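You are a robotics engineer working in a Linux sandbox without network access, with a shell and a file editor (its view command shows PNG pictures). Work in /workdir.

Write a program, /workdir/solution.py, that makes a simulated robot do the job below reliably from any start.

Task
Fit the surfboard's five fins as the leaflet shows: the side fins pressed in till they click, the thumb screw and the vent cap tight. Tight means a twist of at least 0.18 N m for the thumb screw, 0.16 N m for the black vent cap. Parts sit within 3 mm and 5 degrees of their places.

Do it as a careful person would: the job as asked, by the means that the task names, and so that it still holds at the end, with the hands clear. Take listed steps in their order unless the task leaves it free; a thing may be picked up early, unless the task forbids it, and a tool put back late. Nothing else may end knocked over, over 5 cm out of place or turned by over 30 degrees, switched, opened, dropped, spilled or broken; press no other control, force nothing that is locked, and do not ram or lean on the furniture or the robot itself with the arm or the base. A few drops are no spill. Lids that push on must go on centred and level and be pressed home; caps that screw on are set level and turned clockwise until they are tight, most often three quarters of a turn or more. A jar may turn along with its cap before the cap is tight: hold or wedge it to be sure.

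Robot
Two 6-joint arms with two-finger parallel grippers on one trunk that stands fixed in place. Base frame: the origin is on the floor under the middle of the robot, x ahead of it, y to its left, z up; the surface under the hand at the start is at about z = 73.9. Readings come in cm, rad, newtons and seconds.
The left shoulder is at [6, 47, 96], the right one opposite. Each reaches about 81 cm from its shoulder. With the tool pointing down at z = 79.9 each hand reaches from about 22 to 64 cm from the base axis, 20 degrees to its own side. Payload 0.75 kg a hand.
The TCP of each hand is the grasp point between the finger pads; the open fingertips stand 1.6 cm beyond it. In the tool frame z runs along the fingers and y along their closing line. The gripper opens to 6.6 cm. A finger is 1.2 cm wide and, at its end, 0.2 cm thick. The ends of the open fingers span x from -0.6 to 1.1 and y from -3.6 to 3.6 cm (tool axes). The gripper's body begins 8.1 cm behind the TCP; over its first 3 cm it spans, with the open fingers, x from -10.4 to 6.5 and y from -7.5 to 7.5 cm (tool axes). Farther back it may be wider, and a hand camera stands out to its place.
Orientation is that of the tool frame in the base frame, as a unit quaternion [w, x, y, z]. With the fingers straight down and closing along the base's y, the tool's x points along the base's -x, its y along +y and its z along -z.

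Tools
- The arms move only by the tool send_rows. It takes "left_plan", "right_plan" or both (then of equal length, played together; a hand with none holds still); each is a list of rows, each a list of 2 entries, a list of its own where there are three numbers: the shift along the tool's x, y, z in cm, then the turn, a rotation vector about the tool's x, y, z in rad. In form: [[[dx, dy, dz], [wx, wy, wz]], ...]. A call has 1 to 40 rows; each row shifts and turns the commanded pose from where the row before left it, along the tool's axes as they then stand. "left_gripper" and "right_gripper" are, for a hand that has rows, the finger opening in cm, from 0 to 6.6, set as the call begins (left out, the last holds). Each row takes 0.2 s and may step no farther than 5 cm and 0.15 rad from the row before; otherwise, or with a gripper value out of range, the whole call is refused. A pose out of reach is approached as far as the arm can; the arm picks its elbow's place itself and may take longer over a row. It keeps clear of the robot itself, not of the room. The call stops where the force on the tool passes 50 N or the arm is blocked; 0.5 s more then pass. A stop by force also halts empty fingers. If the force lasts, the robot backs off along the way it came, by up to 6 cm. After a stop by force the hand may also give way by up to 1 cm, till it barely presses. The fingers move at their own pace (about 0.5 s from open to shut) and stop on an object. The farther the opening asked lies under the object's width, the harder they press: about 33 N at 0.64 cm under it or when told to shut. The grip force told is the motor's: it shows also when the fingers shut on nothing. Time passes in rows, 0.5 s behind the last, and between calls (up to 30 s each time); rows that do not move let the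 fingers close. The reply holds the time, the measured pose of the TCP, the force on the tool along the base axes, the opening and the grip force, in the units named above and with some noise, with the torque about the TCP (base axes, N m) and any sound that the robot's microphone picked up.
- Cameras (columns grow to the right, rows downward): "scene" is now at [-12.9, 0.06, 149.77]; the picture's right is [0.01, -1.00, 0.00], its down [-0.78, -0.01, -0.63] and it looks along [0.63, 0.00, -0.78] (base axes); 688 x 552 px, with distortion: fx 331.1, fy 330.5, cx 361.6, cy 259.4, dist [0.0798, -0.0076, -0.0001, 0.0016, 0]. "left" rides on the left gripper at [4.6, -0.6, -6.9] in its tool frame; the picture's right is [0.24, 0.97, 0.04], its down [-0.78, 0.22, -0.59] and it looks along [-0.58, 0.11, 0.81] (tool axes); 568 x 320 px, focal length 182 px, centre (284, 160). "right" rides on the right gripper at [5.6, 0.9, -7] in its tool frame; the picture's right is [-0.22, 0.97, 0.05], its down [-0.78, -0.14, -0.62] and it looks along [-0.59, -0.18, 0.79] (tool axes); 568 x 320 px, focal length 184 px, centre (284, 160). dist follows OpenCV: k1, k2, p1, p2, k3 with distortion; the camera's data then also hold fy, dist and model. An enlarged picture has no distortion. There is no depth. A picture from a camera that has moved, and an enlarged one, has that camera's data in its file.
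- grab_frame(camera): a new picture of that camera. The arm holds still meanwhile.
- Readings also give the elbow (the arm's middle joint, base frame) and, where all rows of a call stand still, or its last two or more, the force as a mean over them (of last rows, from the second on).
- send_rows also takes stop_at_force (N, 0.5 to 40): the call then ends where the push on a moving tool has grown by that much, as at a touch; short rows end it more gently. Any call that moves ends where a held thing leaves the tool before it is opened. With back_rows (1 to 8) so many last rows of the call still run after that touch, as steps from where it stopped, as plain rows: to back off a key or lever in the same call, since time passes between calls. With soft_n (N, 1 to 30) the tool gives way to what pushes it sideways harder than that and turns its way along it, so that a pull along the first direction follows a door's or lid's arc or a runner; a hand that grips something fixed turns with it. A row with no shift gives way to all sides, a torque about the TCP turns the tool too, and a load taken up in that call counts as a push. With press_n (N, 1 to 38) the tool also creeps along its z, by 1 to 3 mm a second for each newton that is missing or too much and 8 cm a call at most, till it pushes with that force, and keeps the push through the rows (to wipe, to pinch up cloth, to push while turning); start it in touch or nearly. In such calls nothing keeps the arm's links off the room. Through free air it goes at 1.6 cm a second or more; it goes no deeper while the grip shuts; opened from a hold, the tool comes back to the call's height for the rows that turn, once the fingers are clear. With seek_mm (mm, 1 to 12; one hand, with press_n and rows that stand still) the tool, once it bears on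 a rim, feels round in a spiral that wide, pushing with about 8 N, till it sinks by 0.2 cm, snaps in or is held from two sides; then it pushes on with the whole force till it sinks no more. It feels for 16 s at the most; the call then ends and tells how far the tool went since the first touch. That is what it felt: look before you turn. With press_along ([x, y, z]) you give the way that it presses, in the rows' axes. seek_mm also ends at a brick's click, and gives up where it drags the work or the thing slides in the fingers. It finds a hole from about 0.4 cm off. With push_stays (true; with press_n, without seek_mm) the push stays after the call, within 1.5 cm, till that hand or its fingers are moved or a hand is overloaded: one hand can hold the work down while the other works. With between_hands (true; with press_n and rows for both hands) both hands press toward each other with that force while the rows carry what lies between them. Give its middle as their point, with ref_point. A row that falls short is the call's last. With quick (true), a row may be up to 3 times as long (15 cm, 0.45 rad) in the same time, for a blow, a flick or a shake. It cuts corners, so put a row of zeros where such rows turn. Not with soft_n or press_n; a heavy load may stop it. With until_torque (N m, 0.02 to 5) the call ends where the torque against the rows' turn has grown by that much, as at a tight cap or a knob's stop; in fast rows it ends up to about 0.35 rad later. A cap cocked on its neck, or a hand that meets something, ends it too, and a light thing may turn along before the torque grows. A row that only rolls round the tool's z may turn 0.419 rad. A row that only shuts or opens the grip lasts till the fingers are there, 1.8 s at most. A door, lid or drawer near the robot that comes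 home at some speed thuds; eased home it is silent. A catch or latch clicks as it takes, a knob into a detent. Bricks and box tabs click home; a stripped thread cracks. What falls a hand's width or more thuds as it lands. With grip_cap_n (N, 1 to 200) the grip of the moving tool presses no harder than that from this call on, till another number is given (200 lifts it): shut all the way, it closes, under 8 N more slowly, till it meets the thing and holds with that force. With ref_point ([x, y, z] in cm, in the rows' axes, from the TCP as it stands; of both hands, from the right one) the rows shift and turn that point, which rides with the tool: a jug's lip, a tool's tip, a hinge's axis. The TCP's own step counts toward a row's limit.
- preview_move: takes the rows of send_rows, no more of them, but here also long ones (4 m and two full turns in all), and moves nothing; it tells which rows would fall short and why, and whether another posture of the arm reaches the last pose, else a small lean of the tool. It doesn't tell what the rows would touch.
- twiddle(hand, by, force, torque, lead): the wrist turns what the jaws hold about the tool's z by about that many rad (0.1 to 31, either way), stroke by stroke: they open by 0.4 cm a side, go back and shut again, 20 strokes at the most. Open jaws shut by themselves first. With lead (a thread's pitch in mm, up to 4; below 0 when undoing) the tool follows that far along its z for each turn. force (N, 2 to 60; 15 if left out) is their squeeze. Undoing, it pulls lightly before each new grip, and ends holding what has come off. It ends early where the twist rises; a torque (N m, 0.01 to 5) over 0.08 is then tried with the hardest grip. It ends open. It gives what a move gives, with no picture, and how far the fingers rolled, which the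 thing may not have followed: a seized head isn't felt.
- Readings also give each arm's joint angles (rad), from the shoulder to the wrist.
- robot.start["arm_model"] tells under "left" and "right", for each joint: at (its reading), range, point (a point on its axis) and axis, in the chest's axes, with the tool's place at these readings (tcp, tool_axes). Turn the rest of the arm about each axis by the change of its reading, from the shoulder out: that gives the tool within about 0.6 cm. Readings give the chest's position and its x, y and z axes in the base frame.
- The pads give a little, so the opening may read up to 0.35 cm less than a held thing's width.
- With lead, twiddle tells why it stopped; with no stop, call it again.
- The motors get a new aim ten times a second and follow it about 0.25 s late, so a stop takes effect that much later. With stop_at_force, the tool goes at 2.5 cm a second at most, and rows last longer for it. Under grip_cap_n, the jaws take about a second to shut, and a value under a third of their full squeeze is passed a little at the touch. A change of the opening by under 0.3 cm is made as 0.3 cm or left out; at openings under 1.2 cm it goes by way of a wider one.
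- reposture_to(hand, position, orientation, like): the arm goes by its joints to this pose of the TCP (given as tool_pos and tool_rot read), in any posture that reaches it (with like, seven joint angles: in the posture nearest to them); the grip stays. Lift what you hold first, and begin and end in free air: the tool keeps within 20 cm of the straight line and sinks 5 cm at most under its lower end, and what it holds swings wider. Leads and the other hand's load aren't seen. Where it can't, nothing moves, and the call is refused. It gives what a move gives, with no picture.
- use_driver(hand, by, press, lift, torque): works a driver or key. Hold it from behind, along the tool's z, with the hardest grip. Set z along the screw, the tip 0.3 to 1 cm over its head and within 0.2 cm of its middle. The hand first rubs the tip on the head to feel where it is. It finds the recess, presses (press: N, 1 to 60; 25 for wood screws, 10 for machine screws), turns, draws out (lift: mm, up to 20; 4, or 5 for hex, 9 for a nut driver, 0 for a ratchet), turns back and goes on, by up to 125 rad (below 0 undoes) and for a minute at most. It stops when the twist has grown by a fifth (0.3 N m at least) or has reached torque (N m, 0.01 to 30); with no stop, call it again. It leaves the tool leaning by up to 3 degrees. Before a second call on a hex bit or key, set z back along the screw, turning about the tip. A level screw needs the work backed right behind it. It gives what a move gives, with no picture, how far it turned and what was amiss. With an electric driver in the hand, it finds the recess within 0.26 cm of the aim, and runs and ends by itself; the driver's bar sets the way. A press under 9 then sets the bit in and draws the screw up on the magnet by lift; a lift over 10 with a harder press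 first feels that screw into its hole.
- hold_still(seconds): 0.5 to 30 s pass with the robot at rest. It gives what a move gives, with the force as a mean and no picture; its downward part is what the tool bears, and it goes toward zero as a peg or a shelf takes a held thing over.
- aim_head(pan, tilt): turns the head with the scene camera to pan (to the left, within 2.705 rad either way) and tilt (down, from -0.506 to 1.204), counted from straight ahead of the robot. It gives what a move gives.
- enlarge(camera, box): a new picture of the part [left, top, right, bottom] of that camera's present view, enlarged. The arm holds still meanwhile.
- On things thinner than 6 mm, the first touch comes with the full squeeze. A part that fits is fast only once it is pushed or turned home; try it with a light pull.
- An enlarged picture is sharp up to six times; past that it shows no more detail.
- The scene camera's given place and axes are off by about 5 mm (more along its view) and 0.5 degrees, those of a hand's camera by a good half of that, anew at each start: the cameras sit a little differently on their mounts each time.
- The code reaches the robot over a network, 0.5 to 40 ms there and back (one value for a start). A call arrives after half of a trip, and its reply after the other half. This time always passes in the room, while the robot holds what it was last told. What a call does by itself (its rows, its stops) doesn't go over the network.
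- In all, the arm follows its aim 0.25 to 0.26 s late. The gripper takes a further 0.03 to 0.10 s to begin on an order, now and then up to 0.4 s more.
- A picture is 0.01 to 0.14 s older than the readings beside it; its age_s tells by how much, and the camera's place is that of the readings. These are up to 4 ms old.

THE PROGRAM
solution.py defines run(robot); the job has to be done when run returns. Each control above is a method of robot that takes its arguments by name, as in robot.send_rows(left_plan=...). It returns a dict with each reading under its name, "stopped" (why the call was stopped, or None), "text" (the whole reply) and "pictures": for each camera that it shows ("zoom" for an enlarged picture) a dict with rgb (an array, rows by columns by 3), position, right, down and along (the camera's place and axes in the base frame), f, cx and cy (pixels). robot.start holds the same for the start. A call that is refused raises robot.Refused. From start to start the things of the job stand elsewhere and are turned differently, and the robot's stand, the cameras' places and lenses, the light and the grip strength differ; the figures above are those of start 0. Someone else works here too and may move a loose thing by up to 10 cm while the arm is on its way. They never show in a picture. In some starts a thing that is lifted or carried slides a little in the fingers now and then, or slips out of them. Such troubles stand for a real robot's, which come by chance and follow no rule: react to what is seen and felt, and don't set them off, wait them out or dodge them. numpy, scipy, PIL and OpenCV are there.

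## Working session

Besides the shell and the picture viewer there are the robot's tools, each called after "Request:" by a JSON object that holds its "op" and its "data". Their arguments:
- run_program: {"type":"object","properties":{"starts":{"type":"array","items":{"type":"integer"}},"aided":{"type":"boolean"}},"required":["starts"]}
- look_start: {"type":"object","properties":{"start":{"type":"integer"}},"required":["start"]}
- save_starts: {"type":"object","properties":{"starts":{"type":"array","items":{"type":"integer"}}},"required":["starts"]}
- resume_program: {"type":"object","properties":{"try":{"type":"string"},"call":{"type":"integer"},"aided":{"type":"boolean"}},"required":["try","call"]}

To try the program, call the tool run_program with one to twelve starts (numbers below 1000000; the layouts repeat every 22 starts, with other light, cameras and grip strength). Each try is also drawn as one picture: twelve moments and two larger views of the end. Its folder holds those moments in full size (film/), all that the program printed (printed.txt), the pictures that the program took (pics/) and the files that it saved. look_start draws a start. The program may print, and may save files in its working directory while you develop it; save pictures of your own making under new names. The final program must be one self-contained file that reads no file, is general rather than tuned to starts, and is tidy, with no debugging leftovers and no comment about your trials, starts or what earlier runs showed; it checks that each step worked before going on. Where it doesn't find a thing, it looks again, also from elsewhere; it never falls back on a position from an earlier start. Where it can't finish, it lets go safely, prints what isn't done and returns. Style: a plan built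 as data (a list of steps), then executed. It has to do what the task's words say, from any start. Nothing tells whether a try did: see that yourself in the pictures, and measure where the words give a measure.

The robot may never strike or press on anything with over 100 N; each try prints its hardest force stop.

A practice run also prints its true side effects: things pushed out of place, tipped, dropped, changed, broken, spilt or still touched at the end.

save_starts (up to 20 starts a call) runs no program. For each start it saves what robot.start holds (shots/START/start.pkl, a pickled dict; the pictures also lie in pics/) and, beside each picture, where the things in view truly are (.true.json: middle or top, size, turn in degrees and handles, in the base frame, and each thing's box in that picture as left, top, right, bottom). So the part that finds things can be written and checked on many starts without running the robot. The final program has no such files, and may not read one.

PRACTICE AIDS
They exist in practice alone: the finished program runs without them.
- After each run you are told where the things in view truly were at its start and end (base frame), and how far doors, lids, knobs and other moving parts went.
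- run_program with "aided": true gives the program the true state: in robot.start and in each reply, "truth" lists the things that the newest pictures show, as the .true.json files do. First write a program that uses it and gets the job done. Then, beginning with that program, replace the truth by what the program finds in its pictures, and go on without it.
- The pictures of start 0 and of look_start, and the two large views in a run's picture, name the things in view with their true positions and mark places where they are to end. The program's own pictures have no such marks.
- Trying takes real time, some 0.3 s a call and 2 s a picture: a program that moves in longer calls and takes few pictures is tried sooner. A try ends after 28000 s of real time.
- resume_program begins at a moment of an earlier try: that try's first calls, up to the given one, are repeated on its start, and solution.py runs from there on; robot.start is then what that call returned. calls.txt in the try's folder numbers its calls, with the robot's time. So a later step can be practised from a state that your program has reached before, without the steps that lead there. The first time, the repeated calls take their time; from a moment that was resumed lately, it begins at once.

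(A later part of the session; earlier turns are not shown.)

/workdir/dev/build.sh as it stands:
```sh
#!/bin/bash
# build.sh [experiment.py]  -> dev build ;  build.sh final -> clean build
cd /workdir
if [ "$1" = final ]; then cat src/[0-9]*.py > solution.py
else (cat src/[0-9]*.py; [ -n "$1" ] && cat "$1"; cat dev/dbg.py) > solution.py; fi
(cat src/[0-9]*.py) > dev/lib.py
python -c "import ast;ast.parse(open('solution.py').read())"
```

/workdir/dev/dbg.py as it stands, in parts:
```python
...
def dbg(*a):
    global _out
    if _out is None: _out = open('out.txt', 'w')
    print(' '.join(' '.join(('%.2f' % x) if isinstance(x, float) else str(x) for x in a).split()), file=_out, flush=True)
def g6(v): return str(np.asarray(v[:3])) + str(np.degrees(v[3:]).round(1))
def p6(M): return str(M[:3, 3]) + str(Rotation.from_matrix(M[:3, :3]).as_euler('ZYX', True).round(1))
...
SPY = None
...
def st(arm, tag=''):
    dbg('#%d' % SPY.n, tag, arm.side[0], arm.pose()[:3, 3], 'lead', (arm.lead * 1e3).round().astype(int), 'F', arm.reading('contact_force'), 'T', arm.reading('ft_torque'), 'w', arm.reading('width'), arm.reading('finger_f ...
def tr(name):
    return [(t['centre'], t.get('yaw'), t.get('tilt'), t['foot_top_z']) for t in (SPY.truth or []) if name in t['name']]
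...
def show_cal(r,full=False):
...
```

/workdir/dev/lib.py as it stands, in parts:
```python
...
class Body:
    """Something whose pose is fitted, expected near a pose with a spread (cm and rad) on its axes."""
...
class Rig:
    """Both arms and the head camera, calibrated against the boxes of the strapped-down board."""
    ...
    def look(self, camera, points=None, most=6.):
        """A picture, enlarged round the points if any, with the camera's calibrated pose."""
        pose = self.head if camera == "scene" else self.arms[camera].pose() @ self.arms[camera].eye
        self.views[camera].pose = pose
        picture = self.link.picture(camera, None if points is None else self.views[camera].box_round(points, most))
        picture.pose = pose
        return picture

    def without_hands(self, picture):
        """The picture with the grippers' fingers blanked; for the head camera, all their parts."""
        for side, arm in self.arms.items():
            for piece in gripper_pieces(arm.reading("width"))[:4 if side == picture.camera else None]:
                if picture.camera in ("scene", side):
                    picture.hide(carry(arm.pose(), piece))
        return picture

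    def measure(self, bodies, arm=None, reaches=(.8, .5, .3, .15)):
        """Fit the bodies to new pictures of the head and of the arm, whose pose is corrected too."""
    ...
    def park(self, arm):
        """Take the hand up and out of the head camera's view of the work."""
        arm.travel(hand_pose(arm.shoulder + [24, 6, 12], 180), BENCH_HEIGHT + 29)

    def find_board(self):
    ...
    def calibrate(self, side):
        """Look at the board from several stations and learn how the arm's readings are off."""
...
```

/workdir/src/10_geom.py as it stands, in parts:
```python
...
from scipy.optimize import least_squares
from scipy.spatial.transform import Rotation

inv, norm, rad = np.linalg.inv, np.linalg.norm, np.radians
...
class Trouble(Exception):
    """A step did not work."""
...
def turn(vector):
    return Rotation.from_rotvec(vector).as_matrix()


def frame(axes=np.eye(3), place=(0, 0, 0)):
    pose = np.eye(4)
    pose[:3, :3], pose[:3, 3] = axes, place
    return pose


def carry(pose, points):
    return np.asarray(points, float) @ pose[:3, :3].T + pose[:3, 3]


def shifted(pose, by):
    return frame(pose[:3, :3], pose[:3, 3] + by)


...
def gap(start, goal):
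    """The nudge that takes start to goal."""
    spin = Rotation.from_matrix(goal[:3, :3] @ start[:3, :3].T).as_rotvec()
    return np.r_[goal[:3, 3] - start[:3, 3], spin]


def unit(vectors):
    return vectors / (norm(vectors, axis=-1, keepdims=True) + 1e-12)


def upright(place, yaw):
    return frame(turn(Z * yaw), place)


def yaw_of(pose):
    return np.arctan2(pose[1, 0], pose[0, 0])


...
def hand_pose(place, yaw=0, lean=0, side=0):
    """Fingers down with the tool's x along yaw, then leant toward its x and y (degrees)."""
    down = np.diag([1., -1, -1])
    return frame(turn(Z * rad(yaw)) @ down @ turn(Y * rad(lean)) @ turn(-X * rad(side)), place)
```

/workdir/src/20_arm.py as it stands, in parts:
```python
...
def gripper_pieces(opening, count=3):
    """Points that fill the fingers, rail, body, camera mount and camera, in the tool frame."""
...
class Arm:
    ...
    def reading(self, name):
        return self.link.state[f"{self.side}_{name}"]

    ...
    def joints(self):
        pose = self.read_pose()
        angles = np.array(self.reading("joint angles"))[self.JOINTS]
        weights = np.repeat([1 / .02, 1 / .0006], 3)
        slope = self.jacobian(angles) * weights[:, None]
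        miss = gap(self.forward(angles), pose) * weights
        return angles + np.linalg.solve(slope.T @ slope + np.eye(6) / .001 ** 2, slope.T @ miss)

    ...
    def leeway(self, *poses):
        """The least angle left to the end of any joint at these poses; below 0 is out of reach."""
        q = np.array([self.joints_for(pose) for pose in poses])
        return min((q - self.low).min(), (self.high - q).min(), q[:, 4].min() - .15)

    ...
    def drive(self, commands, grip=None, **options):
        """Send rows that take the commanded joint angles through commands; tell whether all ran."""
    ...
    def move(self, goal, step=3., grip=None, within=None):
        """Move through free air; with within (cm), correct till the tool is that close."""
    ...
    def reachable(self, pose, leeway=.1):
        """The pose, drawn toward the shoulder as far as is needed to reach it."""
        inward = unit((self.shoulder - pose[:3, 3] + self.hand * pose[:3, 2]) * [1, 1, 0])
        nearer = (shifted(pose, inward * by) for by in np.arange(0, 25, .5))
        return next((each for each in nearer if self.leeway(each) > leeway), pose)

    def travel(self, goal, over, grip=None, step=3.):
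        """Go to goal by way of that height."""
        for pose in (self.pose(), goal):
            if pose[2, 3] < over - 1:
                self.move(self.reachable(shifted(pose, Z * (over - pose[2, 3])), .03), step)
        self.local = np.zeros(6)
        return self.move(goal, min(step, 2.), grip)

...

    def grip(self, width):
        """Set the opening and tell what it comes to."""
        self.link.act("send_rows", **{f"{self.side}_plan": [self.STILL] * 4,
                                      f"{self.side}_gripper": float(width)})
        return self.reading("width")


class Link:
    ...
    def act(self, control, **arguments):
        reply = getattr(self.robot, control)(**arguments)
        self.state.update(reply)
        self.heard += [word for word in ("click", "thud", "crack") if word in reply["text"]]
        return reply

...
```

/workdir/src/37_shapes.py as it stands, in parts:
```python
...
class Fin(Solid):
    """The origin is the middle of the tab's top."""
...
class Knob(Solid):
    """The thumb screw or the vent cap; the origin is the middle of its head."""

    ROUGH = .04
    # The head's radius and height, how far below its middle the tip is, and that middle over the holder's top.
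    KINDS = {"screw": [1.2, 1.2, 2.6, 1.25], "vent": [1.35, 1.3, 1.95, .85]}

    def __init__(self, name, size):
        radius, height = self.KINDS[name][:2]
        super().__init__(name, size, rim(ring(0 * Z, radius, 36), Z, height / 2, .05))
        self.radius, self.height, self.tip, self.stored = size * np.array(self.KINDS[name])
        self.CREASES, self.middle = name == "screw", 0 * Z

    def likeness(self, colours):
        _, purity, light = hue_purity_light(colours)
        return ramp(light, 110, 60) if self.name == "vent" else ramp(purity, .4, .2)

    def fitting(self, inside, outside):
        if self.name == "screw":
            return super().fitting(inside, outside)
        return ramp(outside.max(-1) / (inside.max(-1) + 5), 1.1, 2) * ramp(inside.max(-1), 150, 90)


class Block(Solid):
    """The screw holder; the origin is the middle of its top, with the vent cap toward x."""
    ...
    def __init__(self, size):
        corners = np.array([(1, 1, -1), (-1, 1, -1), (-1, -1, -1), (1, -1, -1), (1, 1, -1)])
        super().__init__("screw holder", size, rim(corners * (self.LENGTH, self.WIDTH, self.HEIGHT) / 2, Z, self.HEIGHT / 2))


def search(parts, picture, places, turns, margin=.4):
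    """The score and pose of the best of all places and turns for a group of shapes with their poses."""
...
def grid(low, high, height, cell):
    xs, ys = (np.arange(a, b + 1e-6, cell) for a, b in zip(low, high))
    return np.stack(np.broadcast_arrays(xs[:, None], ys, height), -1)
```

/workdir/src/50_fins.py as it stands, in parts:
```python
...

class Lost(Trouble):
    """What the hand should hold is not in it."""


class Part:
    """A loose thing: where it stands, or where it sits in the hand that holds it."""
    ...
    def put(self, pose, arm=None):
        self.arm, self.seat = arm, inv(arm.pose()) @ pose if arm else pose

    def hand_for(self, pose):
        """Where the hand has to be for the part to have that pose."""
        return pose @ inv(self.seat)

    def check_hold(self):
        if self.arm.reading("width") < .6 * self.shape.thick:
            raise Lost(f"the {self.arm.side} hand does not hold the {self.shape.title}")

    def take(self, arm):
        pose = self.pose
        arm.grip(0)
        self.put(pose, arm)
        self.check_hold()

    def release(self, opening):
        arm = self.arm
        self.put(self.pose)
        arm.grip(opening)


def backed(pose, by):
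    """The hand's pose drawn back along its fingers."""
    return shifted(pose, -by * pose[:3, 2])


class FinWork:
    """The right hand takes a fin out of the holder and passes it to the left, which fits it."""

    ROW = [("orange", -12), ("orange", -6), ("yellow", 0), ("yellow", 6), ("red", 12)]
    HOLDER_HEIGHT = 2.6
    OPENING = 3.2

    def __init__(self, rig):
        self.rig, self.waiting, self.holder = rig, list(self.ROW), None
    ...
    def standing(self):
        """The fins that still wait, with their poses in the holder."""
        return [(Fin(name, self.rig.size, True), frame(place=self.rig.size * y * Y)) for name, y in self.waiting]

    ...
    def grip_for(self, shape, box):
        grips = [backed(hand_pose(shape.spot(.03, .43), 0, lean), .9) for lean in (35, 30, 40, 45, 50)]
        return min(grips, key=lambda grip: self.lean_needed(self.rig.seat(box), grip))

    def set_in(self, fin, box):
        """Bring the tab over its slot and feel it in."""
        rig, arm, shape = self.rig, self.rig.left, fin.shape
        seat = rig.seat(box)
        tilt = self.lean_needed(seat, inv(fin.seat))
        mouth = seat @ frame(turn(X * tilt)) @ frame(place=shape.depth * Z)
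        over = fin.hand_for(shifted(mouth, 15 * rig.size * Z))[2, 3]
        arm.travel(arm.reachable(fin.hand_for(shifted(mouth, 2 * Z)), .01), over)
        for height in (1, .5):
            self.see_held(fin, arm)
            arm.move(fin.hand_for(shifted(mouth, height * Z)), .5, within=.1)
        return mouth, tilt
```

```bash
cd /workdir && cat runs/011_start0/out.txt | cut -c1-260
```

```text
size 93.00 board [48.08 23.72 83.01][-86.7 0. 0. ] bench 74.46 head [-0.81 -1.12 -1.21 1.03 -2.14 -2.05]
left off [-1.77 -0.05 -0.49 4.46 2.7 -3.8 ] flex [-0. 0.03 -0.05 -0.38 -0.56 0. ] eye [-0.03 0.11 -0.07][ 0. -0.3 0. ]
right off [-0.82 -0.42 0.46 3.36 -0.32 -0.95] flex [-0. -0.02 0.01 -0.36 -0.06 0. ] eye [-0.34 -0.3 0.02][ 0.2 -0.1 0. ]
res s0.4 l1.6 l2.6 l2.3 l1.5 l1.6 l2.3 l2.1 l2.9 l1.8 r2.1 r1.9 r1.1 r0.9 r1.2 r1.2 r1.4
centre holder [42.72 3.55 77.13][-89.6 0. 0. ] top/s 2.88 local [-0.13 0.1 0.01][0. 0.2 0.1]
local [0.09 0.2 0.34][ 0. -0.5 0.5] inhand [-0.04 0.1 -0.05][0.2 0.2 0. ]
tilt 0.00 local [ 0.21 -0.06 0.19][-0. -0.6 0.5] inhand [0.03 0.11 0.11][1.2 0.1 1.3]
#103 over [-0.09 0.06 1.95][ 0.1 0.2 -0.2] F [0.0, 0.7, 0.1] w 0.70
#104 h 0.2 [ 0.13 -0.08 1.66][ 0.1 -0.2 -0.3] F [0.8, 0.2, 0.9] w 0.70
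#105 h -0.2 [ 0.01 -0.03 1.43][ 0.1 -0.1 -0.2] F [0.5, -0.2, 0.8] w 0.70
#106 h -0.6 [0.07 0.04 0.83][ 0.3 -0.1 -0.2] F [0.6, 0.7, 0.0] w 0.70
#107 h -1.0 [0.03 0.08 0.48][ 0.3 -0.1 -0. ] F [1.1, -0.4, 1.0] w 0.70
#108 h -1.4 [0.05 0.06 0.09][ 0.2 -0.3 -0.3] F [1.8, 0.1, 1.1] w 0.70
#109 f 5 [-0.01 0.01 -0.16][ 0.1 0.2 -0.3] F [0.7, -0.3, 5.9] w 0.70
#110 f 10 [-0.02 0.11 -0.19][ 0.1 -0.2 0. ] F [0.8, 0.6, 14.7] w 0.70
#111 f 16 [-0. 0.17 -0.2 ][ 0.2 -0.3 0.2] F [4.3, 0.4, 24.8] w 0.70
#112 f 24 [ 0. 0.12 -0.22][ 0.1 -0.3 0.2] F [3.9, -0.8, 27.0] w 0.70
#113 f 32 [-0.02 0.04 -0.38][ 0.4 -0.2 -0.2] F [5.4, -2.2, 31.1] w 0.74
#114 f 0 [ 0.02 0.16 -0.33][-0.1 0. 0.1] F [-5.6, 2.4, 3.3] w 0.70
#116 seen [ 0.08 -0.02 0.05][-0.1 -0.1 0.3] F [-5.6, 2.4, 3.3] w 0.70
final [-0.04 -0. -0.12][-1.5 0.3 -0.3] {'scene': np.float64(0.8962264150943396)}
far rear holder [42.54 3.52 76.92][-89.7 0. 0. ] top/s 2.65 local [0.06 0.11 0.12][ 0.1 -0. -0.1]
local [0.04 0.13 0.19][ 0.2 -0.1 0.1] inhand [ 0.04 0.02 -0.04][-0. -0.1 0.2]
tilt 0.00 local [-0.07 -0.01 0.18][-0.1 0.1 0.1] inhand [-0.14 0.01 0.1 ][ 0.2 -0.7 0.4]
#164 over [-0.11 -0.01 1.83][0.1 0.2 0.2] F [1.0, 1.4, 1.7] w 0.51
#165 h 0.2 [ 0.11 -0.03 1.28][-0.4 -0. 0.2] F [-5.9, 1.1, 0.6] w 0.51
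#166 h -0.2 [0.12 0.06 1.35][ 0. -0.1 -0.1] F [4.7, 0.0, 0.5] w 0.51
#167 h -0.6 [0.03 0.05 0.7 ][ 0.4 -0.2 0.2] F [0.2, 0.4, 1.7] w 0.51
#168 h -1.0 [-0.01 -0.01 0.27][-0. 0.1 -0.1] F [-5.5, -0.9, 0.7] w 0.51
#169 h -1.4 [0.01 0.07 0.14][-0. -0.1 0. ] F [-2.4, 0.2, 3.7] w 0.51
#170 f 5 [0.05 0.08 0.14][0.2 0. 0.1] F [2.7, -0.1, 4.8] w 0.51
#171 send_rows ['heard: snap']
#171 f 10 [0.08 0.07 0.01][ 0.3 -0.3 0.1] F [4.5, -0.3, 14.4] w 0.51
#172 f 16 [ 0.08 0.08 -0.02][-0. -0.3 0.1] F [0.5, 0.8, 20.9] w 0.51
#173 f 24 [ 0.06 0.12 -0.02][ 0.5 -0.2 0.4] F [4.2, -1.6, 20.3] w 0.51
#174 f 32 [ 0.04 0.12 -0.05][ 0.3 -0.2 0.3] F [2.0, -1.9, 31.5] w 0.51
#175 f 0 [0.09 0.06 0.01][ 0. -0.3 -0. ] F [-6.3, 1.2, 8.1] w 0.51
#177 seen [ 0.01 -0.01 0.05][-0.5 0.4 -0.1] F [-6.3, 1.2, 8.1] w 0.51
final [-0.04 -0. -0.09][-1.7 0.4 -0. ] {'scene': np.float64(0.8636363636363636)}
near rear holder [42.48 3.53 76.96][-89.3 0. 0. ] top/s 2.69 local [0.1 0.14 0.13][ 0.1 -0. -0.1]
local [0.05 0.11 0.18][ 0.1 -0.1 0.1] inhand [ 0. -0.03 -0.01][-0.2 -0.1 -0. ]
tilt 0.00 local [-0. 0.05 0.19][0.1 0. 0.1] inhand [-0.12 0.02 0.12][ 0.2 -0.7 0.3]
#235 over [-0. -0.06 1.77][-0.3 0.1 0.4] F [-0.5, -0.3, -0.3] w 0.51
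#236 h 0.2 [-0.05 0. 1.49][-0.2 -0. -0.1] F [-0.2, 0.1, 1.2] w 0.51
#237 h -0.2 [0.04 0.01 1.25][ 0. -0.2 -0.1] F [1.4, -0.6, 1.8] w 0.51
#238 h -0.6 [ 0. -0.05 0.57][-0.3 0. -0.2] F [0.2, 0.6, 2.1] w 0.51
#239 h -1.0 [-0. -0.06 0.31][-0.2 0. -0.3] F [0.4, 0.1, 1.4] w 0.51
#240 h -1.4 [0.08 0.05 0.17][ 0.1 -0.2 0.3] F [-1.1, 2.9, 11.1] w 0.51
#241 f 5 [0.07 0.02 0.15][ 0.1 -0.2 0.2] F [-3.1, 1.4, 11.1] w 0.51
#242 send_rows ['heard: snap']
#242 f 10 [ 0.06 -0. 0.08][ 0. -0.2 0.1] F [-2.5, 0.1, 16.2] w 0.51
#243 f 16 [0.04 0.02 0.05][ 0. -0.2 0.1] F [-5.3, 2.4, 22.4] w 0.51
#244 f 24 [ 0.07 0.02 -0.03][ 0.1 -0.1 0.4] F [-4.6, 3.3, 30.8] w 0.51
#245 f 32 [ 0.04 -0. -0.12][ 0.3 -0.2 0.2] F [0.5, -1.2, 32.5] w 0.55
#246 f 0 [ 0.05 0.01 -0.09][ 0.2 -0.2 0.1] F [-4.9, 0.1, 6.1] w 0.51
#248 seen [ 0.02 -0.02 0.1 ][-0.3 0.3 -0.3] F [-4.9, 0.1, 6.1] w 0.51
final [-0.01 -0. -0.03][-0.7 0.3 0.1] {'scene': np.float64(0.9818181818181818)}
far front holder [42.34 3.47 77.06][-89.8 0. 0. ] top/s 2.80 local [0.07 0.17 0.16][ 0.2 0.1 -0.1]
local [-0.01 0.17 0.15][ 0.1 0.2 -0.3] inhand [-0.05 -0.09 -0.03][-0.3 0. -0.1]
tilt 0.00 local [ 0.1 -0.02 0.31][-0.1 -0.1 0.2] inhand [-0.22 0.07 0.52][ 1.3 -0.8 1.1]
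#303 over [0.03 0.02 1.85][ 0.2 -0.4 -0.1] F [4.4, -0.8, -2.3] w 0.55
#304 h 0.2 [ 0.05 -0.15 1.26][-0.3 -0.2 0.2] F [-1.4, 0.9, 1.3] w 0.55
#305 h -0.2 [-0.03 0.06 1.22][0.2 0.1 0.1] F [-6.4, -0.6, -0.8] w 0.55
#306 h -0.6 [0.07 0.06 0.79][ 0.2 0.1 -0.1] F [0.0, 0.3, 1.3] w 0.55
#307 h -1.0 [0.04 0.06 0.27][ 0.2 0.1 -0.2] F [1.3, 0.9, 1.2] w 0.55
#308 h -1.4 [0.03 0.06 0.15][ 0.3 -0.1 -0.2] F [1.7, 0.1, 3.0] w 0.55
#309 f 5 [0.02 0.12 0.02][ 0.2 -0.2 0.3] F [2.2, 0.5, 8.4] w 0.55
#310 send_rows ['heard: snap']
#310 f 10 [ 0.04 0.15 -0.09][-0. -0.2 0.3] F [-2.0, -0.7, 11.7] w 0.55
#311 f 16 [ 0.04 0.17 -0.08][ 0.3 -0.2 0.5] F [7.7, 0.6, 13.4] w 0.55
#312 f 24 [ 0.05 0.18 -0.13][ 0.1 -0.3 0.3] F [-0.7, 0.1, 24.6] w 0.55
#313 f 32 [ 0.02 0.24 -0.15][ 0.5 -0.1 0.7] F [9.5, 0.3, 28.8] w 0.55
#314 f 0 [ 0.08 0.12 -0.08][ 0. -0. 0.2] F [-1.6, -0.2, 2.1] w 0.55
#316 seen [-0.02 0.06 -0.02][-0.1 0.1 0.8] F [-1.6, -0.2, 2.1] w 0.55
final [-0.06 -0.01 -0.08][-1.3 0.1 0.3] {'scene': np.float64(0.9020979020979021)}
near front holder [42.32 3.45 77.05][-90. 0. 0.] top/s 2.79 local [0.08 0.15 0.13][ 0.2 0.1 -0.1]
local [-0.03 0.17 0.14][ 0.1 0.3 -0.3] inhand [ 0.16 0.13 -0.02][ 0.3 -0.1 0.1]
tilt 0.00 local [-0.03 0.01 0.17][ 0. -0.2 0.2] inhand [-0.2 0.03 0.21][ 1. -0.5 1.2]
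#366 over [-0.06 -0.01 1.79][-0.1 -0. 0.1] F [-2.9, 0.1, 0.5] w 0.55
#367 h 0.2 [-0.01 -0.15 1.43][-0.3 0.1 0.3] F [-0.3, 1.4, 5.4] w 0.55
#368 h -0.2 [ 0.29 -0.08 1.23][-0.4 -0.6 0.2] F [-1.2, -1.7, 10.6] w 0.55
#369 h -0.6 [ 0.4 -0.07 0.86][-0.1 -0.3 -0.6] F [-1.3, -4.5, 11.2] w 0.55
#370 h -1.0 [0.53 0.06 0.79][ 0.3 -0.7 -0.3] F [-3.6, -0.8, 19.3] w 0.55
#371 h -1.4 [0.51 0.21 0.51][ 0.8 -0.8 -0.3] F [-5.5, -1.3, 32.4] w 0.59
#372 f 5 [0.49 0.04 0.54][ 0.3 -0.5 -0. ] F [-2.7, -5.9, 13.9] w 0.55
#373 f 10 [0.47 0.06 0.51][ 0.1 -0.4 0.1] F [-6.5, -4.3, 27.8] w 0.55
#374 f 16 [0.47 0.03 0.35][ 0.2 -0.5 -0.4] F [-4.2, -3.4, 32.3] w 0.55
#375 f 24 [ 0.32 -0.12 0. ][ 0.4 0.1 -0.4] F [1.6, -7.0, 29.1] w 0.55
#376 f 32 [ 0. -0.22 -0.88][-0.2 0.7 -0.8] F [0.7, -5.5, 32.3] w 0.55
#377 f 0 [-0.01 -0.03 -1.29][ 0.1 0.2 -0.1] F [-6.1, -0.6, 20.8] w 0.55
#379 seen [-0.47 -0.02 0.97][-0.4 10.1 0.3] F [-6.1, -0.6, 20.8] w 0.55
final [-0.3 -0.02 0.21][-1.9 6.6 -0.4] {'scene': np.float64(0.3356643356643357)}
cpu 23.10
```

```bash
cd /workdir/dev && python show.py 011_start0 55-120 | cut -c1-120;  python show.py 011_start0 340-380 | cut -c1-120
```

```text
36 #55 ['s', 'r'] [('red!', {'s': 0.73, 'r': 0.49}), ('Boxes', {'s': 0.04, 'r': 0.0})]
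37 #61 ['s', 'r'] [('red!', {'s': 0.71, 'r': 0.56}), ('Boxes', {'s': 0.04, 'r': 0.01})]
38 #73 ['s', 'l'] [('red', {'s': 0.83, 'l': 0.75}), ('Boxes', {'s': 0.12, 'l': 0.3})]
39 #78 ['s', 'l'] [('red', {'s': 0.7, 'l': 0.74}), ('Boxes', {'s': 0.12, 'l': 0.1})]
40 #89 ['s', 'l'] [('red', {'s': 0.75, 'l': 0.3}), ('Boxes', {'s': 0.29, 'l': 0.0})]
41 #97 ['s', 'l'] [('red', {'s': 0.77, 'l': 0.43}), ('Boxes', {'s': 0.27, 'l': 0.0})]
42 #116 ['s', 'l'] [('red', {'s': 0.58, 'l': 0.32}), ('Boxes', {'s': 0.23, 'l': 0.05})]
74 #342 ['s', 'l'] [('orange', {'s': 0.84, 'l': 0.72}), ('Boxes', {'s': 0.05, 'l': 0.15})]
75 #347 ['s', 'l'] [('orange', {'s': 0.75, 'l': 0.82}), ('Boxes', {'s': 0.03, 'l': 0.03})]
76 #357 ['s', 'l'] [('orange', {'s': 0.84, 'l': 0.41}), ('Boxes', {'s': 0.22, 'l': 0.06})]
77 #365 ['s', 'l'] [('orange', {'s': 0.81, 'l': 0.4}), ('Boxes', {'s': 0.23, 'l': 0.07})]
78 #379 ['s', 'l'] [('orange', {'s': 0.72, 'l': 0.37}), ('Boxes', {'s': 0.23, 'l': 0.04})]
```

```bash
cd /workdir/dev && python show.py 011_start0 4 .65 37 39 41 77
```

```text
(no output)
```

View /workdir/pics/a.png

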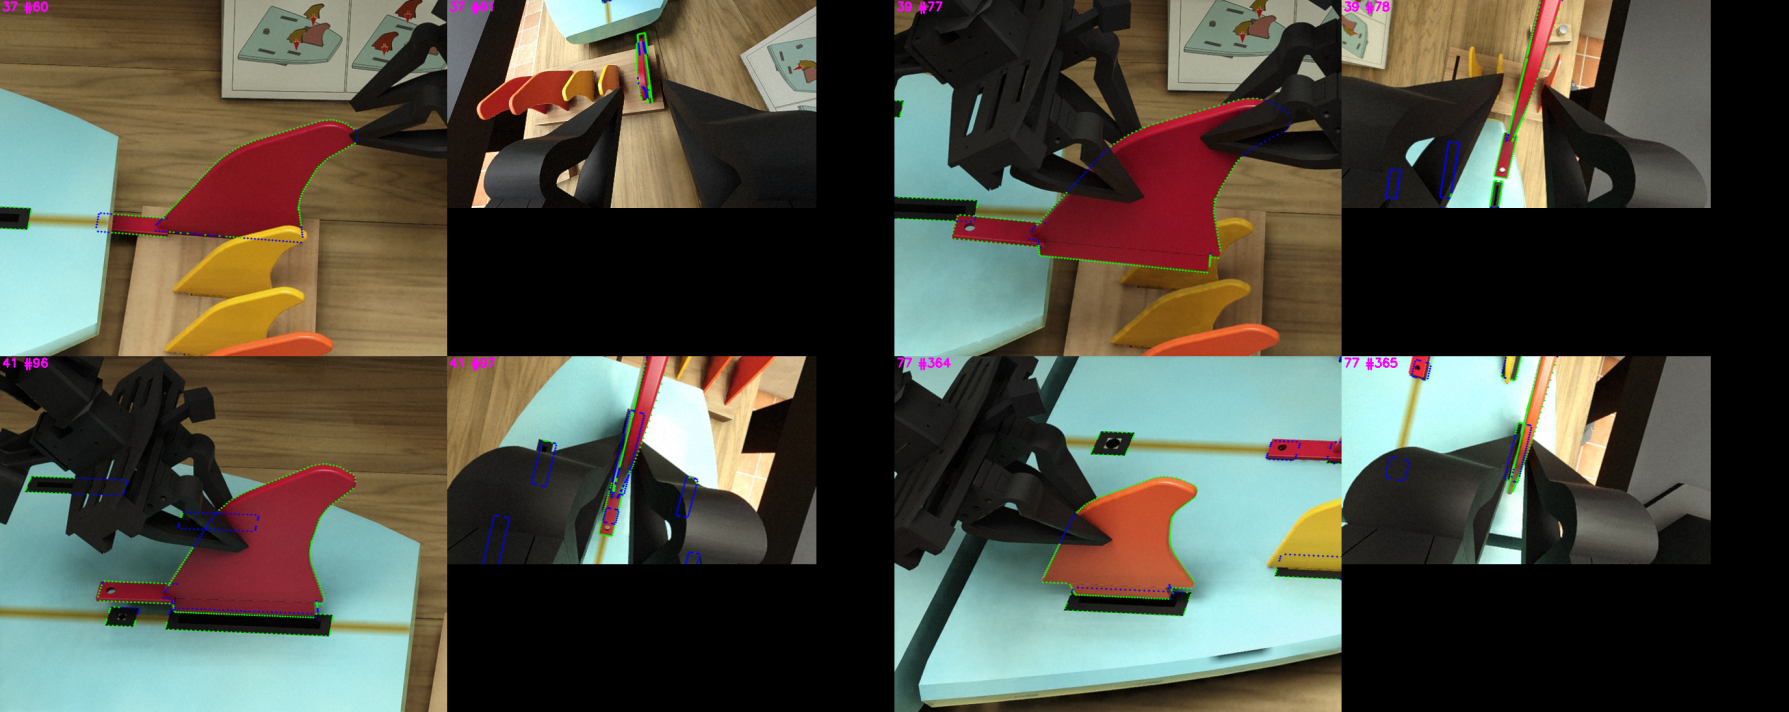

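```bash
cd /workdir && python - <<'E'
p='src/50_fins.py'; s=open(p).read()
a=s.index('class Lost'); b=s.index('class FinWork')
part=s[a:b]; s=s[:a]+s[b:]
part=part.replace('''def backed(''','''    def depth(self, mouth):
        """How far the part is below the pose in which it just meets its hole."""
        return mouth[2, 3] - self.pose[2, 3]

    def bear(self, mouth, force, deeper, aside=(0, 0)):
        goal = shifted(mouth, np.r_[aside, -self.depth(mouth) - deeper])
        self.arm.bear([self.hand_for(goal)], force, mouth[:3, 3] - self.shape.depth * Z)
        self.check_hold()

    def feel_in(self, mouth, enough, radius):
        """Lower the part lightly, and slide it round on the rim till it has sunk enough."""
        self.arm.move(self.hand_for(shifted(mouth, -.15 * Z)), .2)
        angles = np.arange(12) * np.pi / 3
        spiral = radius * np.linspace(.5, 1, 12)[:, None] * np.c_[np.cos(angles), np.sin(angles)]
        for aside in [(0, 0), (0, 0), *spiral, (0, 0)]:
            self.bear(mouth, 1.5, .25, aside)
            if self.depth(mouth) > enough:
                return True
        return False

    def lift_off(self, mouth, height):
        self.bear(mouth, 0, -.2)
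        self.arm.move(self.hand_for(shifted(mouth, height * Z)), .5)


def backed(''').replace("        arm.grip(opening)\n\n\n","        arm.grip(opening)\n\n").replace("        self.put(self.pose)\n        arm.grip","        self.put(self.pose)\n        arm.relax()\n        arm.grip")
part+='''def clearance(hand, opening, obstacles):
    """The distance from the gripper at that pose to the nearest of the obstacles' points."""
    return obstacles.query(carry(hand, np.concatenate(gripper_pieces(opening, 5))))[0].min()


'''
open('src/45_part.py','w').write('# ---------------------------------------------------------------- handling\n\n'+part)
a=s.index('        for height in (1, .5):')
s=s[:a]+'''        self.see_held(fin, arm)
        arm.move(fin.hand_for(shifted(mouth, .9 * Z)), .5, within=.12)
        for radius in (.2, .3, .3, .45):
            self.see_held(fin, arm)
            arm.move(fin.hand_for(shifted(mouth, .4 * Z)), .5, within=.08)
            if fin.feel_in(mouth, .5, radius):
                return mouth, tilt
            fin.lift_off(mouth, .9)
        raise Trouble(f"the {shape.title} does not go into its box")


'''
open(p,'w').write(s)
p='src/20_arm.py'; s=open(p).read()
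s=s.replace('''    def grip(self''','''    def relax(self):
        """Stop pressing."""
        self.drive(np.linspace(self.joints() + self.lead, self.joints(), 4)[1:])
        self.load = np.zeros(6)

    def grip(self''').replace('("click", "thud", "crack")','("click", "snap", "thud", "crack")')
open(p,'w').write(s)
p='src/10_geom.py'; s=open(p).read()
s=s.replace("from scipy.spatial.transform","from scipy.spatial import KDTree\nfrom scipy.spatial.transform")
open(p,'w').write(s)
p='src/37_shapes.py'; s=open(p).read()
s=s.replace('''[1.2, 1.2, 2.6, 1.25], "vent": [1.35, 1.3, 1.95, .85]}''','''[1.22, 1.25, 2.58, 1.18], "vent": [1.38, 1.38, 1.9, .82]}
    TITLES = {"screw": "thumb screw", "vent": "vent cap"}''').replace("self.height, self.tip,","self.height, self.depth,").replace('''self.CREASES, self.middle = name == "screw", 0 * Z''','''self.CREASES, self.thick, self.title = name == "screw", 2 * self.radius, self.TITLES[name]''')
s=s.replace('''Z, self.HEIGHT / 2))
''','''Z, self.HEIGHT / 2))
        self.thick, self.depth, self.title = size * self.WIDTH, size * self.HEIGHT, self.name
''')
open(p,'w').write(s)
E
cat > src/60_knobs.py <<'E'
# ---------------------------------------------------------------- thumb screw and vent cap

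class KnobWork:
    """The right hand stands the screw holder on the board's tail, where the left can reach the knobs."""

    STANDS = [(4, -9), (6, -8.5), (8, -8), (1.5, -9.5), (9.5, -7.5)]     # in the board's frame

    def __init__(self, rig, fins):
        self.rig, self.fins = rig, fins
        self.waiting, self.block, self.home, self.grip = list(Block.SEATS), None, None, None

    def stored(self, name):
        """A knob and its pose in the holder."""
        knob = Knob(name, self.rig.size)
        return knob, frame(place=knob.size * Block.SEATS[name] * X + knob.stored * Z)

    def bodies(self, pose):
        return [Body(Block(self.rig.size), pose, (.5, .5, .15, .005, .005, .1)),
                *(Body(knob, pose @ seat, (.5, .5, .15, .02, .02, .001)) for knob, seat in map(self.stored, self.waiting))]

    def find_holder(self):
        rig, parts = self.rig, list(map(self.stored, self.waiting))
        top = rig.bench + Block.HEIGHT * rig.size
        places = grid((22, -50), (74, 12), top, .5).reshape(-1, 3)
        picture = rig.without_hands(rig.look("scene", places))
        guesses = sorted((search(parts, picture, places, turn(rad(np.arange(first, first + 45, 7.5))[:, None] * Z), .3)
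                          for first in range(0, 360, 45)), key=lambda guess: -guess[0])
        for _, pose in guesses:
            self.block = Part(rig, Block(rig.size), pose)
            if self.see_holder():
                return
        raise Trouble("the screw holder is not to be seen")

    def see_holder(self, arm=None):
        """Correct the holder's pose, if it stands near where it was."""
        bodies = self.bodies(self.block.pose)
        self.rig.measure(bodies, arm)
        seen = max(bodies[0].seen.values()) > .5
        if seen:
            self.block.put(bodies[0].pose, self.block.arm)
        return seen

    def obstacles(self, *more):
        fins = [(shape, self.fins.holder @ seat) for shape, seat in self.fins.standing()] + list(self.fins.fitted.values())
        return KDTree(np.concatenate([carry(pose, shape.points) for shape, pose in fins] + list(more)))

    def plan_move(self, *goals):
        """The grip on the holder and the goal that suit each other best."""
        arm, obstacles, size = self.rig.right, self.obstacles(), self.rig.size

        def merit(pose, grip):
            hands = pose @ grip, shifted(pose @ grip, 3.5 * Z), shifted(pose @ grip, 7 * Z)
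            return min(2.5, 25 * arm.leeway(*hands[:2]), *(clearance(hand, 6.6, obstacles) for hand in hands))

        grips = [backed(hand_pose((x * size, 0, -1.1 * size), 180, lean), 1)
                 for x in (0, -1.5, -3, -4.5, 2) for lean in (-20, -30, -10, -40, -48, 0)]
        at_first = [merit(self.block.pose, grip) for grip in grips]
        choices = [(min(first, merit(goal, grip)) - .01 * k, grip, goal)
                   for k, (first, grip) in enumerate(zip(at_first, grips)) for goal in goals]
        return max(choices, key=lambda choice: choice[0])

    def move_holder(self, grip, goal):
        rig, arm, block = self.rig, self.rig.right, self.block
        over = rig.bench + 18.5
        arm.travel(arm.reachable(shifted(block.pose @ grip, 6 * Z), .02), over, 6.6)
        for height in (3, 0):
            if not self.see_holder(arm):
                raise Trouble("the screw holder has been moved")
            arm.move(shifted(block.pose @ grip, 3 * Z), 1., within=.12)
        arm.move(block.pose @ grip, .6, within=.15)
        block.take(arm)
        self.home = block.pose if self.home is None else self.home
        arm.move(shifted(arm.pose(), 3 * Z), .6)
        arm.travel(block.hand_for(shifted(goal, 2 * Z)), over, step=1.5)
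        self.see_holder(arm)
        arm.move(block.hand_for(shifted(goal, .6 * Z)), .4, within=.2)
        for _ in range(5):
            block.bear(goal, 1.5, .25)
        block.release(6.6)
        arm.move(shifted(arm.pose(), 3.5 * Z), .6)
        rig.park(arm)
        if not self.see_holder():
            raise Trouble("the screw holder does not stand where it was put")

    def fetch_holder(self):
        rig = self.rig
        self.find_holder()
        stands = [rig.board @ upright(rig.size * np.array([x, y, Block.HEIGHT]), np.pi) for x, y in self.STANDS]
        merit, self.grip, stand = self.plan_move(*stands)
        self.move_holder(self.grip, stand)

    def return_holder(self):
        self.move_holder(self.grip, self.home)

    def hand_over(self, place, rise):
        """The upright left hand round a knob there, turned to clear the fins and the head's view."""
        arm = self.rig.left
        sight = KDTree(place + np.arange(3, 25, .5)[:, None] * unit(self.rig.head[:3, 3] - place))
        obstacles = self.obstacles()

        def merit(hand):
            hands = hand, shifted(hand, rise * Z)
            return (min(2, 20 * arm.leeway(*hands), clearance(hand, 4.5, obstacles))
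                    + .3 * min(clearance(each, 3, sight) for each in hands))

        return max((hand_pose(place + 1.15 * Z, yaw) for yaw in range(90, 280, 10)), key=merit)

    def pick(self, name):
        rig, arm = self.rig, self.rig.left
        shape, seat = self.stored(name)
        pose = self.block.pose @ seat
        grip = shifted(self.hand_over(pose[:3, 3], 2), -pose[:3, 3])
        arm.travel(shifted(grip, pose[:3, 3] + 3 * Z), rig.board[2, 3] + 17, shape.thick + 1.6)
        for height in (1.5, 0, 0):
            body = Body(shape, pose, (.4, .4, .1, .015, .015, .001))
            rig.measure([body], arm, (.6, .4, .25, .15))
            if min(body.seen.values()) < .3:
                raise Trouble(f"the {shape.title} is not to be seen in its holder")
            pose = body.pose
            arm.move(shifted(grip, pose[:3, 3] + height * Z), .5, within=.07)
        knob = Part(rig, shape, pose)
        knob.take(arm)
        arm.move(shifted(arm.pose(), 2.5 * Z), .3)
        return knob

    def see_held(self, knob):
        knob.check_hold()
        body = Body(knob.shape, knob.pose, (.2, .2, .2, .02, .02, .001))
        self.rig.measure([body], knob.arm, (.4, .25, .15))
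        knob.put(body.pose, knob.arm)

    def set_in(self, knob):
        rig, arm, shape = self.rig, self.rig.left, knob.shape
        plate = Fin.PLATE[3] * rig.size * (shape.name == "screw")
        place = rig.seat(shape.name)[:3, 3] + (plate + shape.depth) * Z
        mouth = upright(place, yaw_of(self.hand_over(place, -1) @ knob.seat))
        arm.travel(knob.hand_for(shifted(mouth, 2 * Z)), rig.board[2, 3] + 19)
        arm.move(knob.hand_for(shifted(mouth, .8 * Z)), .5, within=.12)
        for radius in (.2, .3, .3, .45):
            self.see_held(knob)
            arm.move(knob.hand_for(shifted(mouth, .4 * Z)), .5, within=.07)
            if knob.feel_in(mouth, plate + .35, radius):
                return mouth
            return mouth


E
cat > dev/e3.py <<'E'
_b=Part.bear
def _bear(s,mouth,force,deeper,aside=(0,0)):
    _b(s,mouth,force,deeper,aside); dbg('#%d'%SPY.n,'f',force,np.array(aside) if any(aside) else '',g6(gap(frame(),inv(mouth)@s.pose)),'F',np.round(s.arm.reading('contact_force')).astype(int))
Part.bear=_bear
def fit(r,w,box):
    a=r.left
    fin=w.pick(); g=w.grip_for(fin.shape,box); w.hand_over(fin,g); sh=fin.shape; seat=r.seat(box)
    mouth,tilt=w.set_in(fin,box); dbg(box,'tilt',np.degrees(tilt),'local',g6(a.local),'inhand',g6(gap(g,inv(fin.seat))))
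    r.link.heard.clear()
    for f in (2,2,3,6)+((10,15,20) if box!='centre' and tilt<.1 else ()):
        fin.bear(mouth,f,.3 if f<4 else .1)
        if 'snap' in r.link.heard: break
    def final():
        b=Body(Fin(sh.name,r.size,True),seat,(.1,.03,.5,.03,.05,.01)); r.measure([b],None,(1.2,.8,.5,.3,.15)); dbg('final',g6(gap(frame(),inv(seat)@b.pose)),b.seen); w.fitted[box]=b.shape,b.pose
    if tilt>.02 and 'snap' not in r.link.heard:
        final(); gp=carry(inv(fin.seat),[0,0,1]); d=fin.depth(mouth); H=a.pose()
        fin.release(1.7); final()
        tgt=carry(seat,gp+(sh.depth-d)*Z)
        for t in rad(np.arange(0,15,.5)):
            R_=turn(seat[:3,0]*t)@H[:3,:3]; G=frame(R_,tgt-R_[:,2])
            if a.leeway(G)>.01: break
        a.move(G,.2,within=.1); st(a,'upright'); final()
        a.grip(3.2)
    else: fin.release(3.2)
    H=a.pose(); v=H[:3,2]-seat[:3,1]*(H[:3,2]@seat[:3,1]); a.move(a.reachable(shifted(H,-7*v),0),1.)
    if box!='centre' and 'snap' not in r.link.heard:
        spot=carry(seat,sh.spot(.14,.805))
        for lean in range(0,40):
            G=seat@hand_pose(sh.spot(.14,.805),-90,-lean)@frame(place=(-.3,0,-1.65))
            if a.leeway(G,shifted(G,3*Z))>.08: break
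        dbg('lean',lean); a.travel(shifted(G,3*Z),G[2,3]+5,0); a.move(shifted(G,1*Z),.5,within=.08); final(); r.look('left'); a.move(shifted(G,.3*Z),.3)
        for f in (2,2,5,10,15,20,25,30):
            a.bear([shifted(G,Z*(a.pose()[2,3]-G[2,3]-.15))],f,spot); dbg('top',f,g6(gap(inv(seat)@G,inv(seat)@a.pose())),a.reading('contact_force'))
            if 'snap' in r.link.heard: break
        final(); a.relax(); a.move(shifted(G,3*Z),1)
    r.park(a); final()
def run(robot):
    r=Rig(robot); r.find_board(); r.calibrate('left'); r.calibrate('right'); show_cal(r)
    w=FinWork(r); a=r.left; k=KnobWork(r,w)
    fit(r,w,'centre')
    r.park(r.right); k.fetch_holder(); dbg('grip',p6(k.grip),'stand',p6(inv(r.board)@k.block.pose))
    for name,tq in (('screw',.22),('vent',.2)):
        kn=k.pick(name); k.waiting.remove(name); dbg('inhand',p6(kn.seat)); mouth=k.set_in(kn); dbg('inhand',p6(kn.seat),g6(a.local))
        for f in (2,2,4,4): kn.bear(mouth,f,.2)
        dbg(tr('screw' if name=='screw' else 'cap'))
        for i in range(2):
            rep=r.link.act('twiddle',hand='left',by=12,torque=tq,lead=1.); dbg(kn.depth(mouth),a.joints(),a.reading('width'))
            r.look('scene',mouth[:3,3]+4*np.r_[np.eye(3),-np.eye(3)]); dbg(tr('thumb' if name=='screw' else 'cap'))
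            if rep['stopped']: break
        a.lead=a.load=np.zeros(6); a.grip(4.5); a.move(shifted(a.pose(),4*Z),1)
    r.park(a); k.return_holder()
    for box in ('far rear','near rear','far front','near front'): fit(r,w,box)
E
dev/build.sh dev/e3.py
```

```text
(no output)
```

Request:
{"op": "run_program", "data": {"starts": [15], "aided": true}}

```text
start 15: the program ran to its end; ended at 819 s after 458 calls; force stops 0; side effects: fin small b is still touched; picture: runs/012_start15/film.png
truly, at the start (base frame, cm): red centre fin middle [62.3, -9.8, 82.3], turned -102.0 degrees; orange fin middle [38.6, -6.8, 81.3], turned -102.0 degrees; orange fin middle [44.3, -8.0, 81.3], turned -102.0 degrees; yellow fin middle [50.1, -9.0, 80.0], turned -102.0 degrees; yellow fin middle [55.7, -10.2, 80.0], turned -102.0 degrees; thumb screw middle [43.0, -26.0, 76.6], turned 43.0 degrees; black vent cap middle [48.3, -23.8, 76.6], turned -30.0 degrees; screw holder middle [45.7, -24.9, 75.3], turned -68.0 degrees; fin holder middle [50.3, -8.0, 75.4], turned -102.0 degrees
truly, at the end (base frame, cm): red centre fin middle [55.0, 18.5, 88.5], turned -92.0 degrees; orange fin middle [38.6, -6.8, 81.3], turned -102.0 degrees; orange fin middle [44.3, -8.0, 81.3], turned -102.0 degrees; yellow fin middle [50.0, -9.0, 80.0], turned -102.0 degrees; yellow fin middle [66.0, 19.8, 96.5], turned -92.0 degrees; thumb screw middle [55.5, 27.4, 83.8], turned -169.0 degrees; black vent cap middle [56.1, 40.4, 83.2], turned 39.0 degrees; screw holder middle [46.0, -24.7, 75.3], turned -68.0 degrees; fin holder middle [50.2, -8.0, 75.4], turned -102.0 degrees
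n
    try: _run(SPY)
         ~~~~^^^^^
  File "solution.py", line 1265, in run
    for box in ('far rear','near rear','far front','near front'): fit(r,w,box)
                                                                  ~~~^^^^^^^^^
  File "solution.py", line 1221, in fit
    mouth,tilt=w.set_in(fin,box); dbg(box,'tilt',np.degrees(tilt),'local',g6(a.local),'inhand',g6(gap(g,inv(fin.seat))))
               ~~~~~~~~^^^^^^^^^
  File "solution.py", line 1065, in set_in
    raise Trouble(f"the {shape.title} does not go into its box")
<run_path>.Trouble: the yellow fin does not go into its box
```

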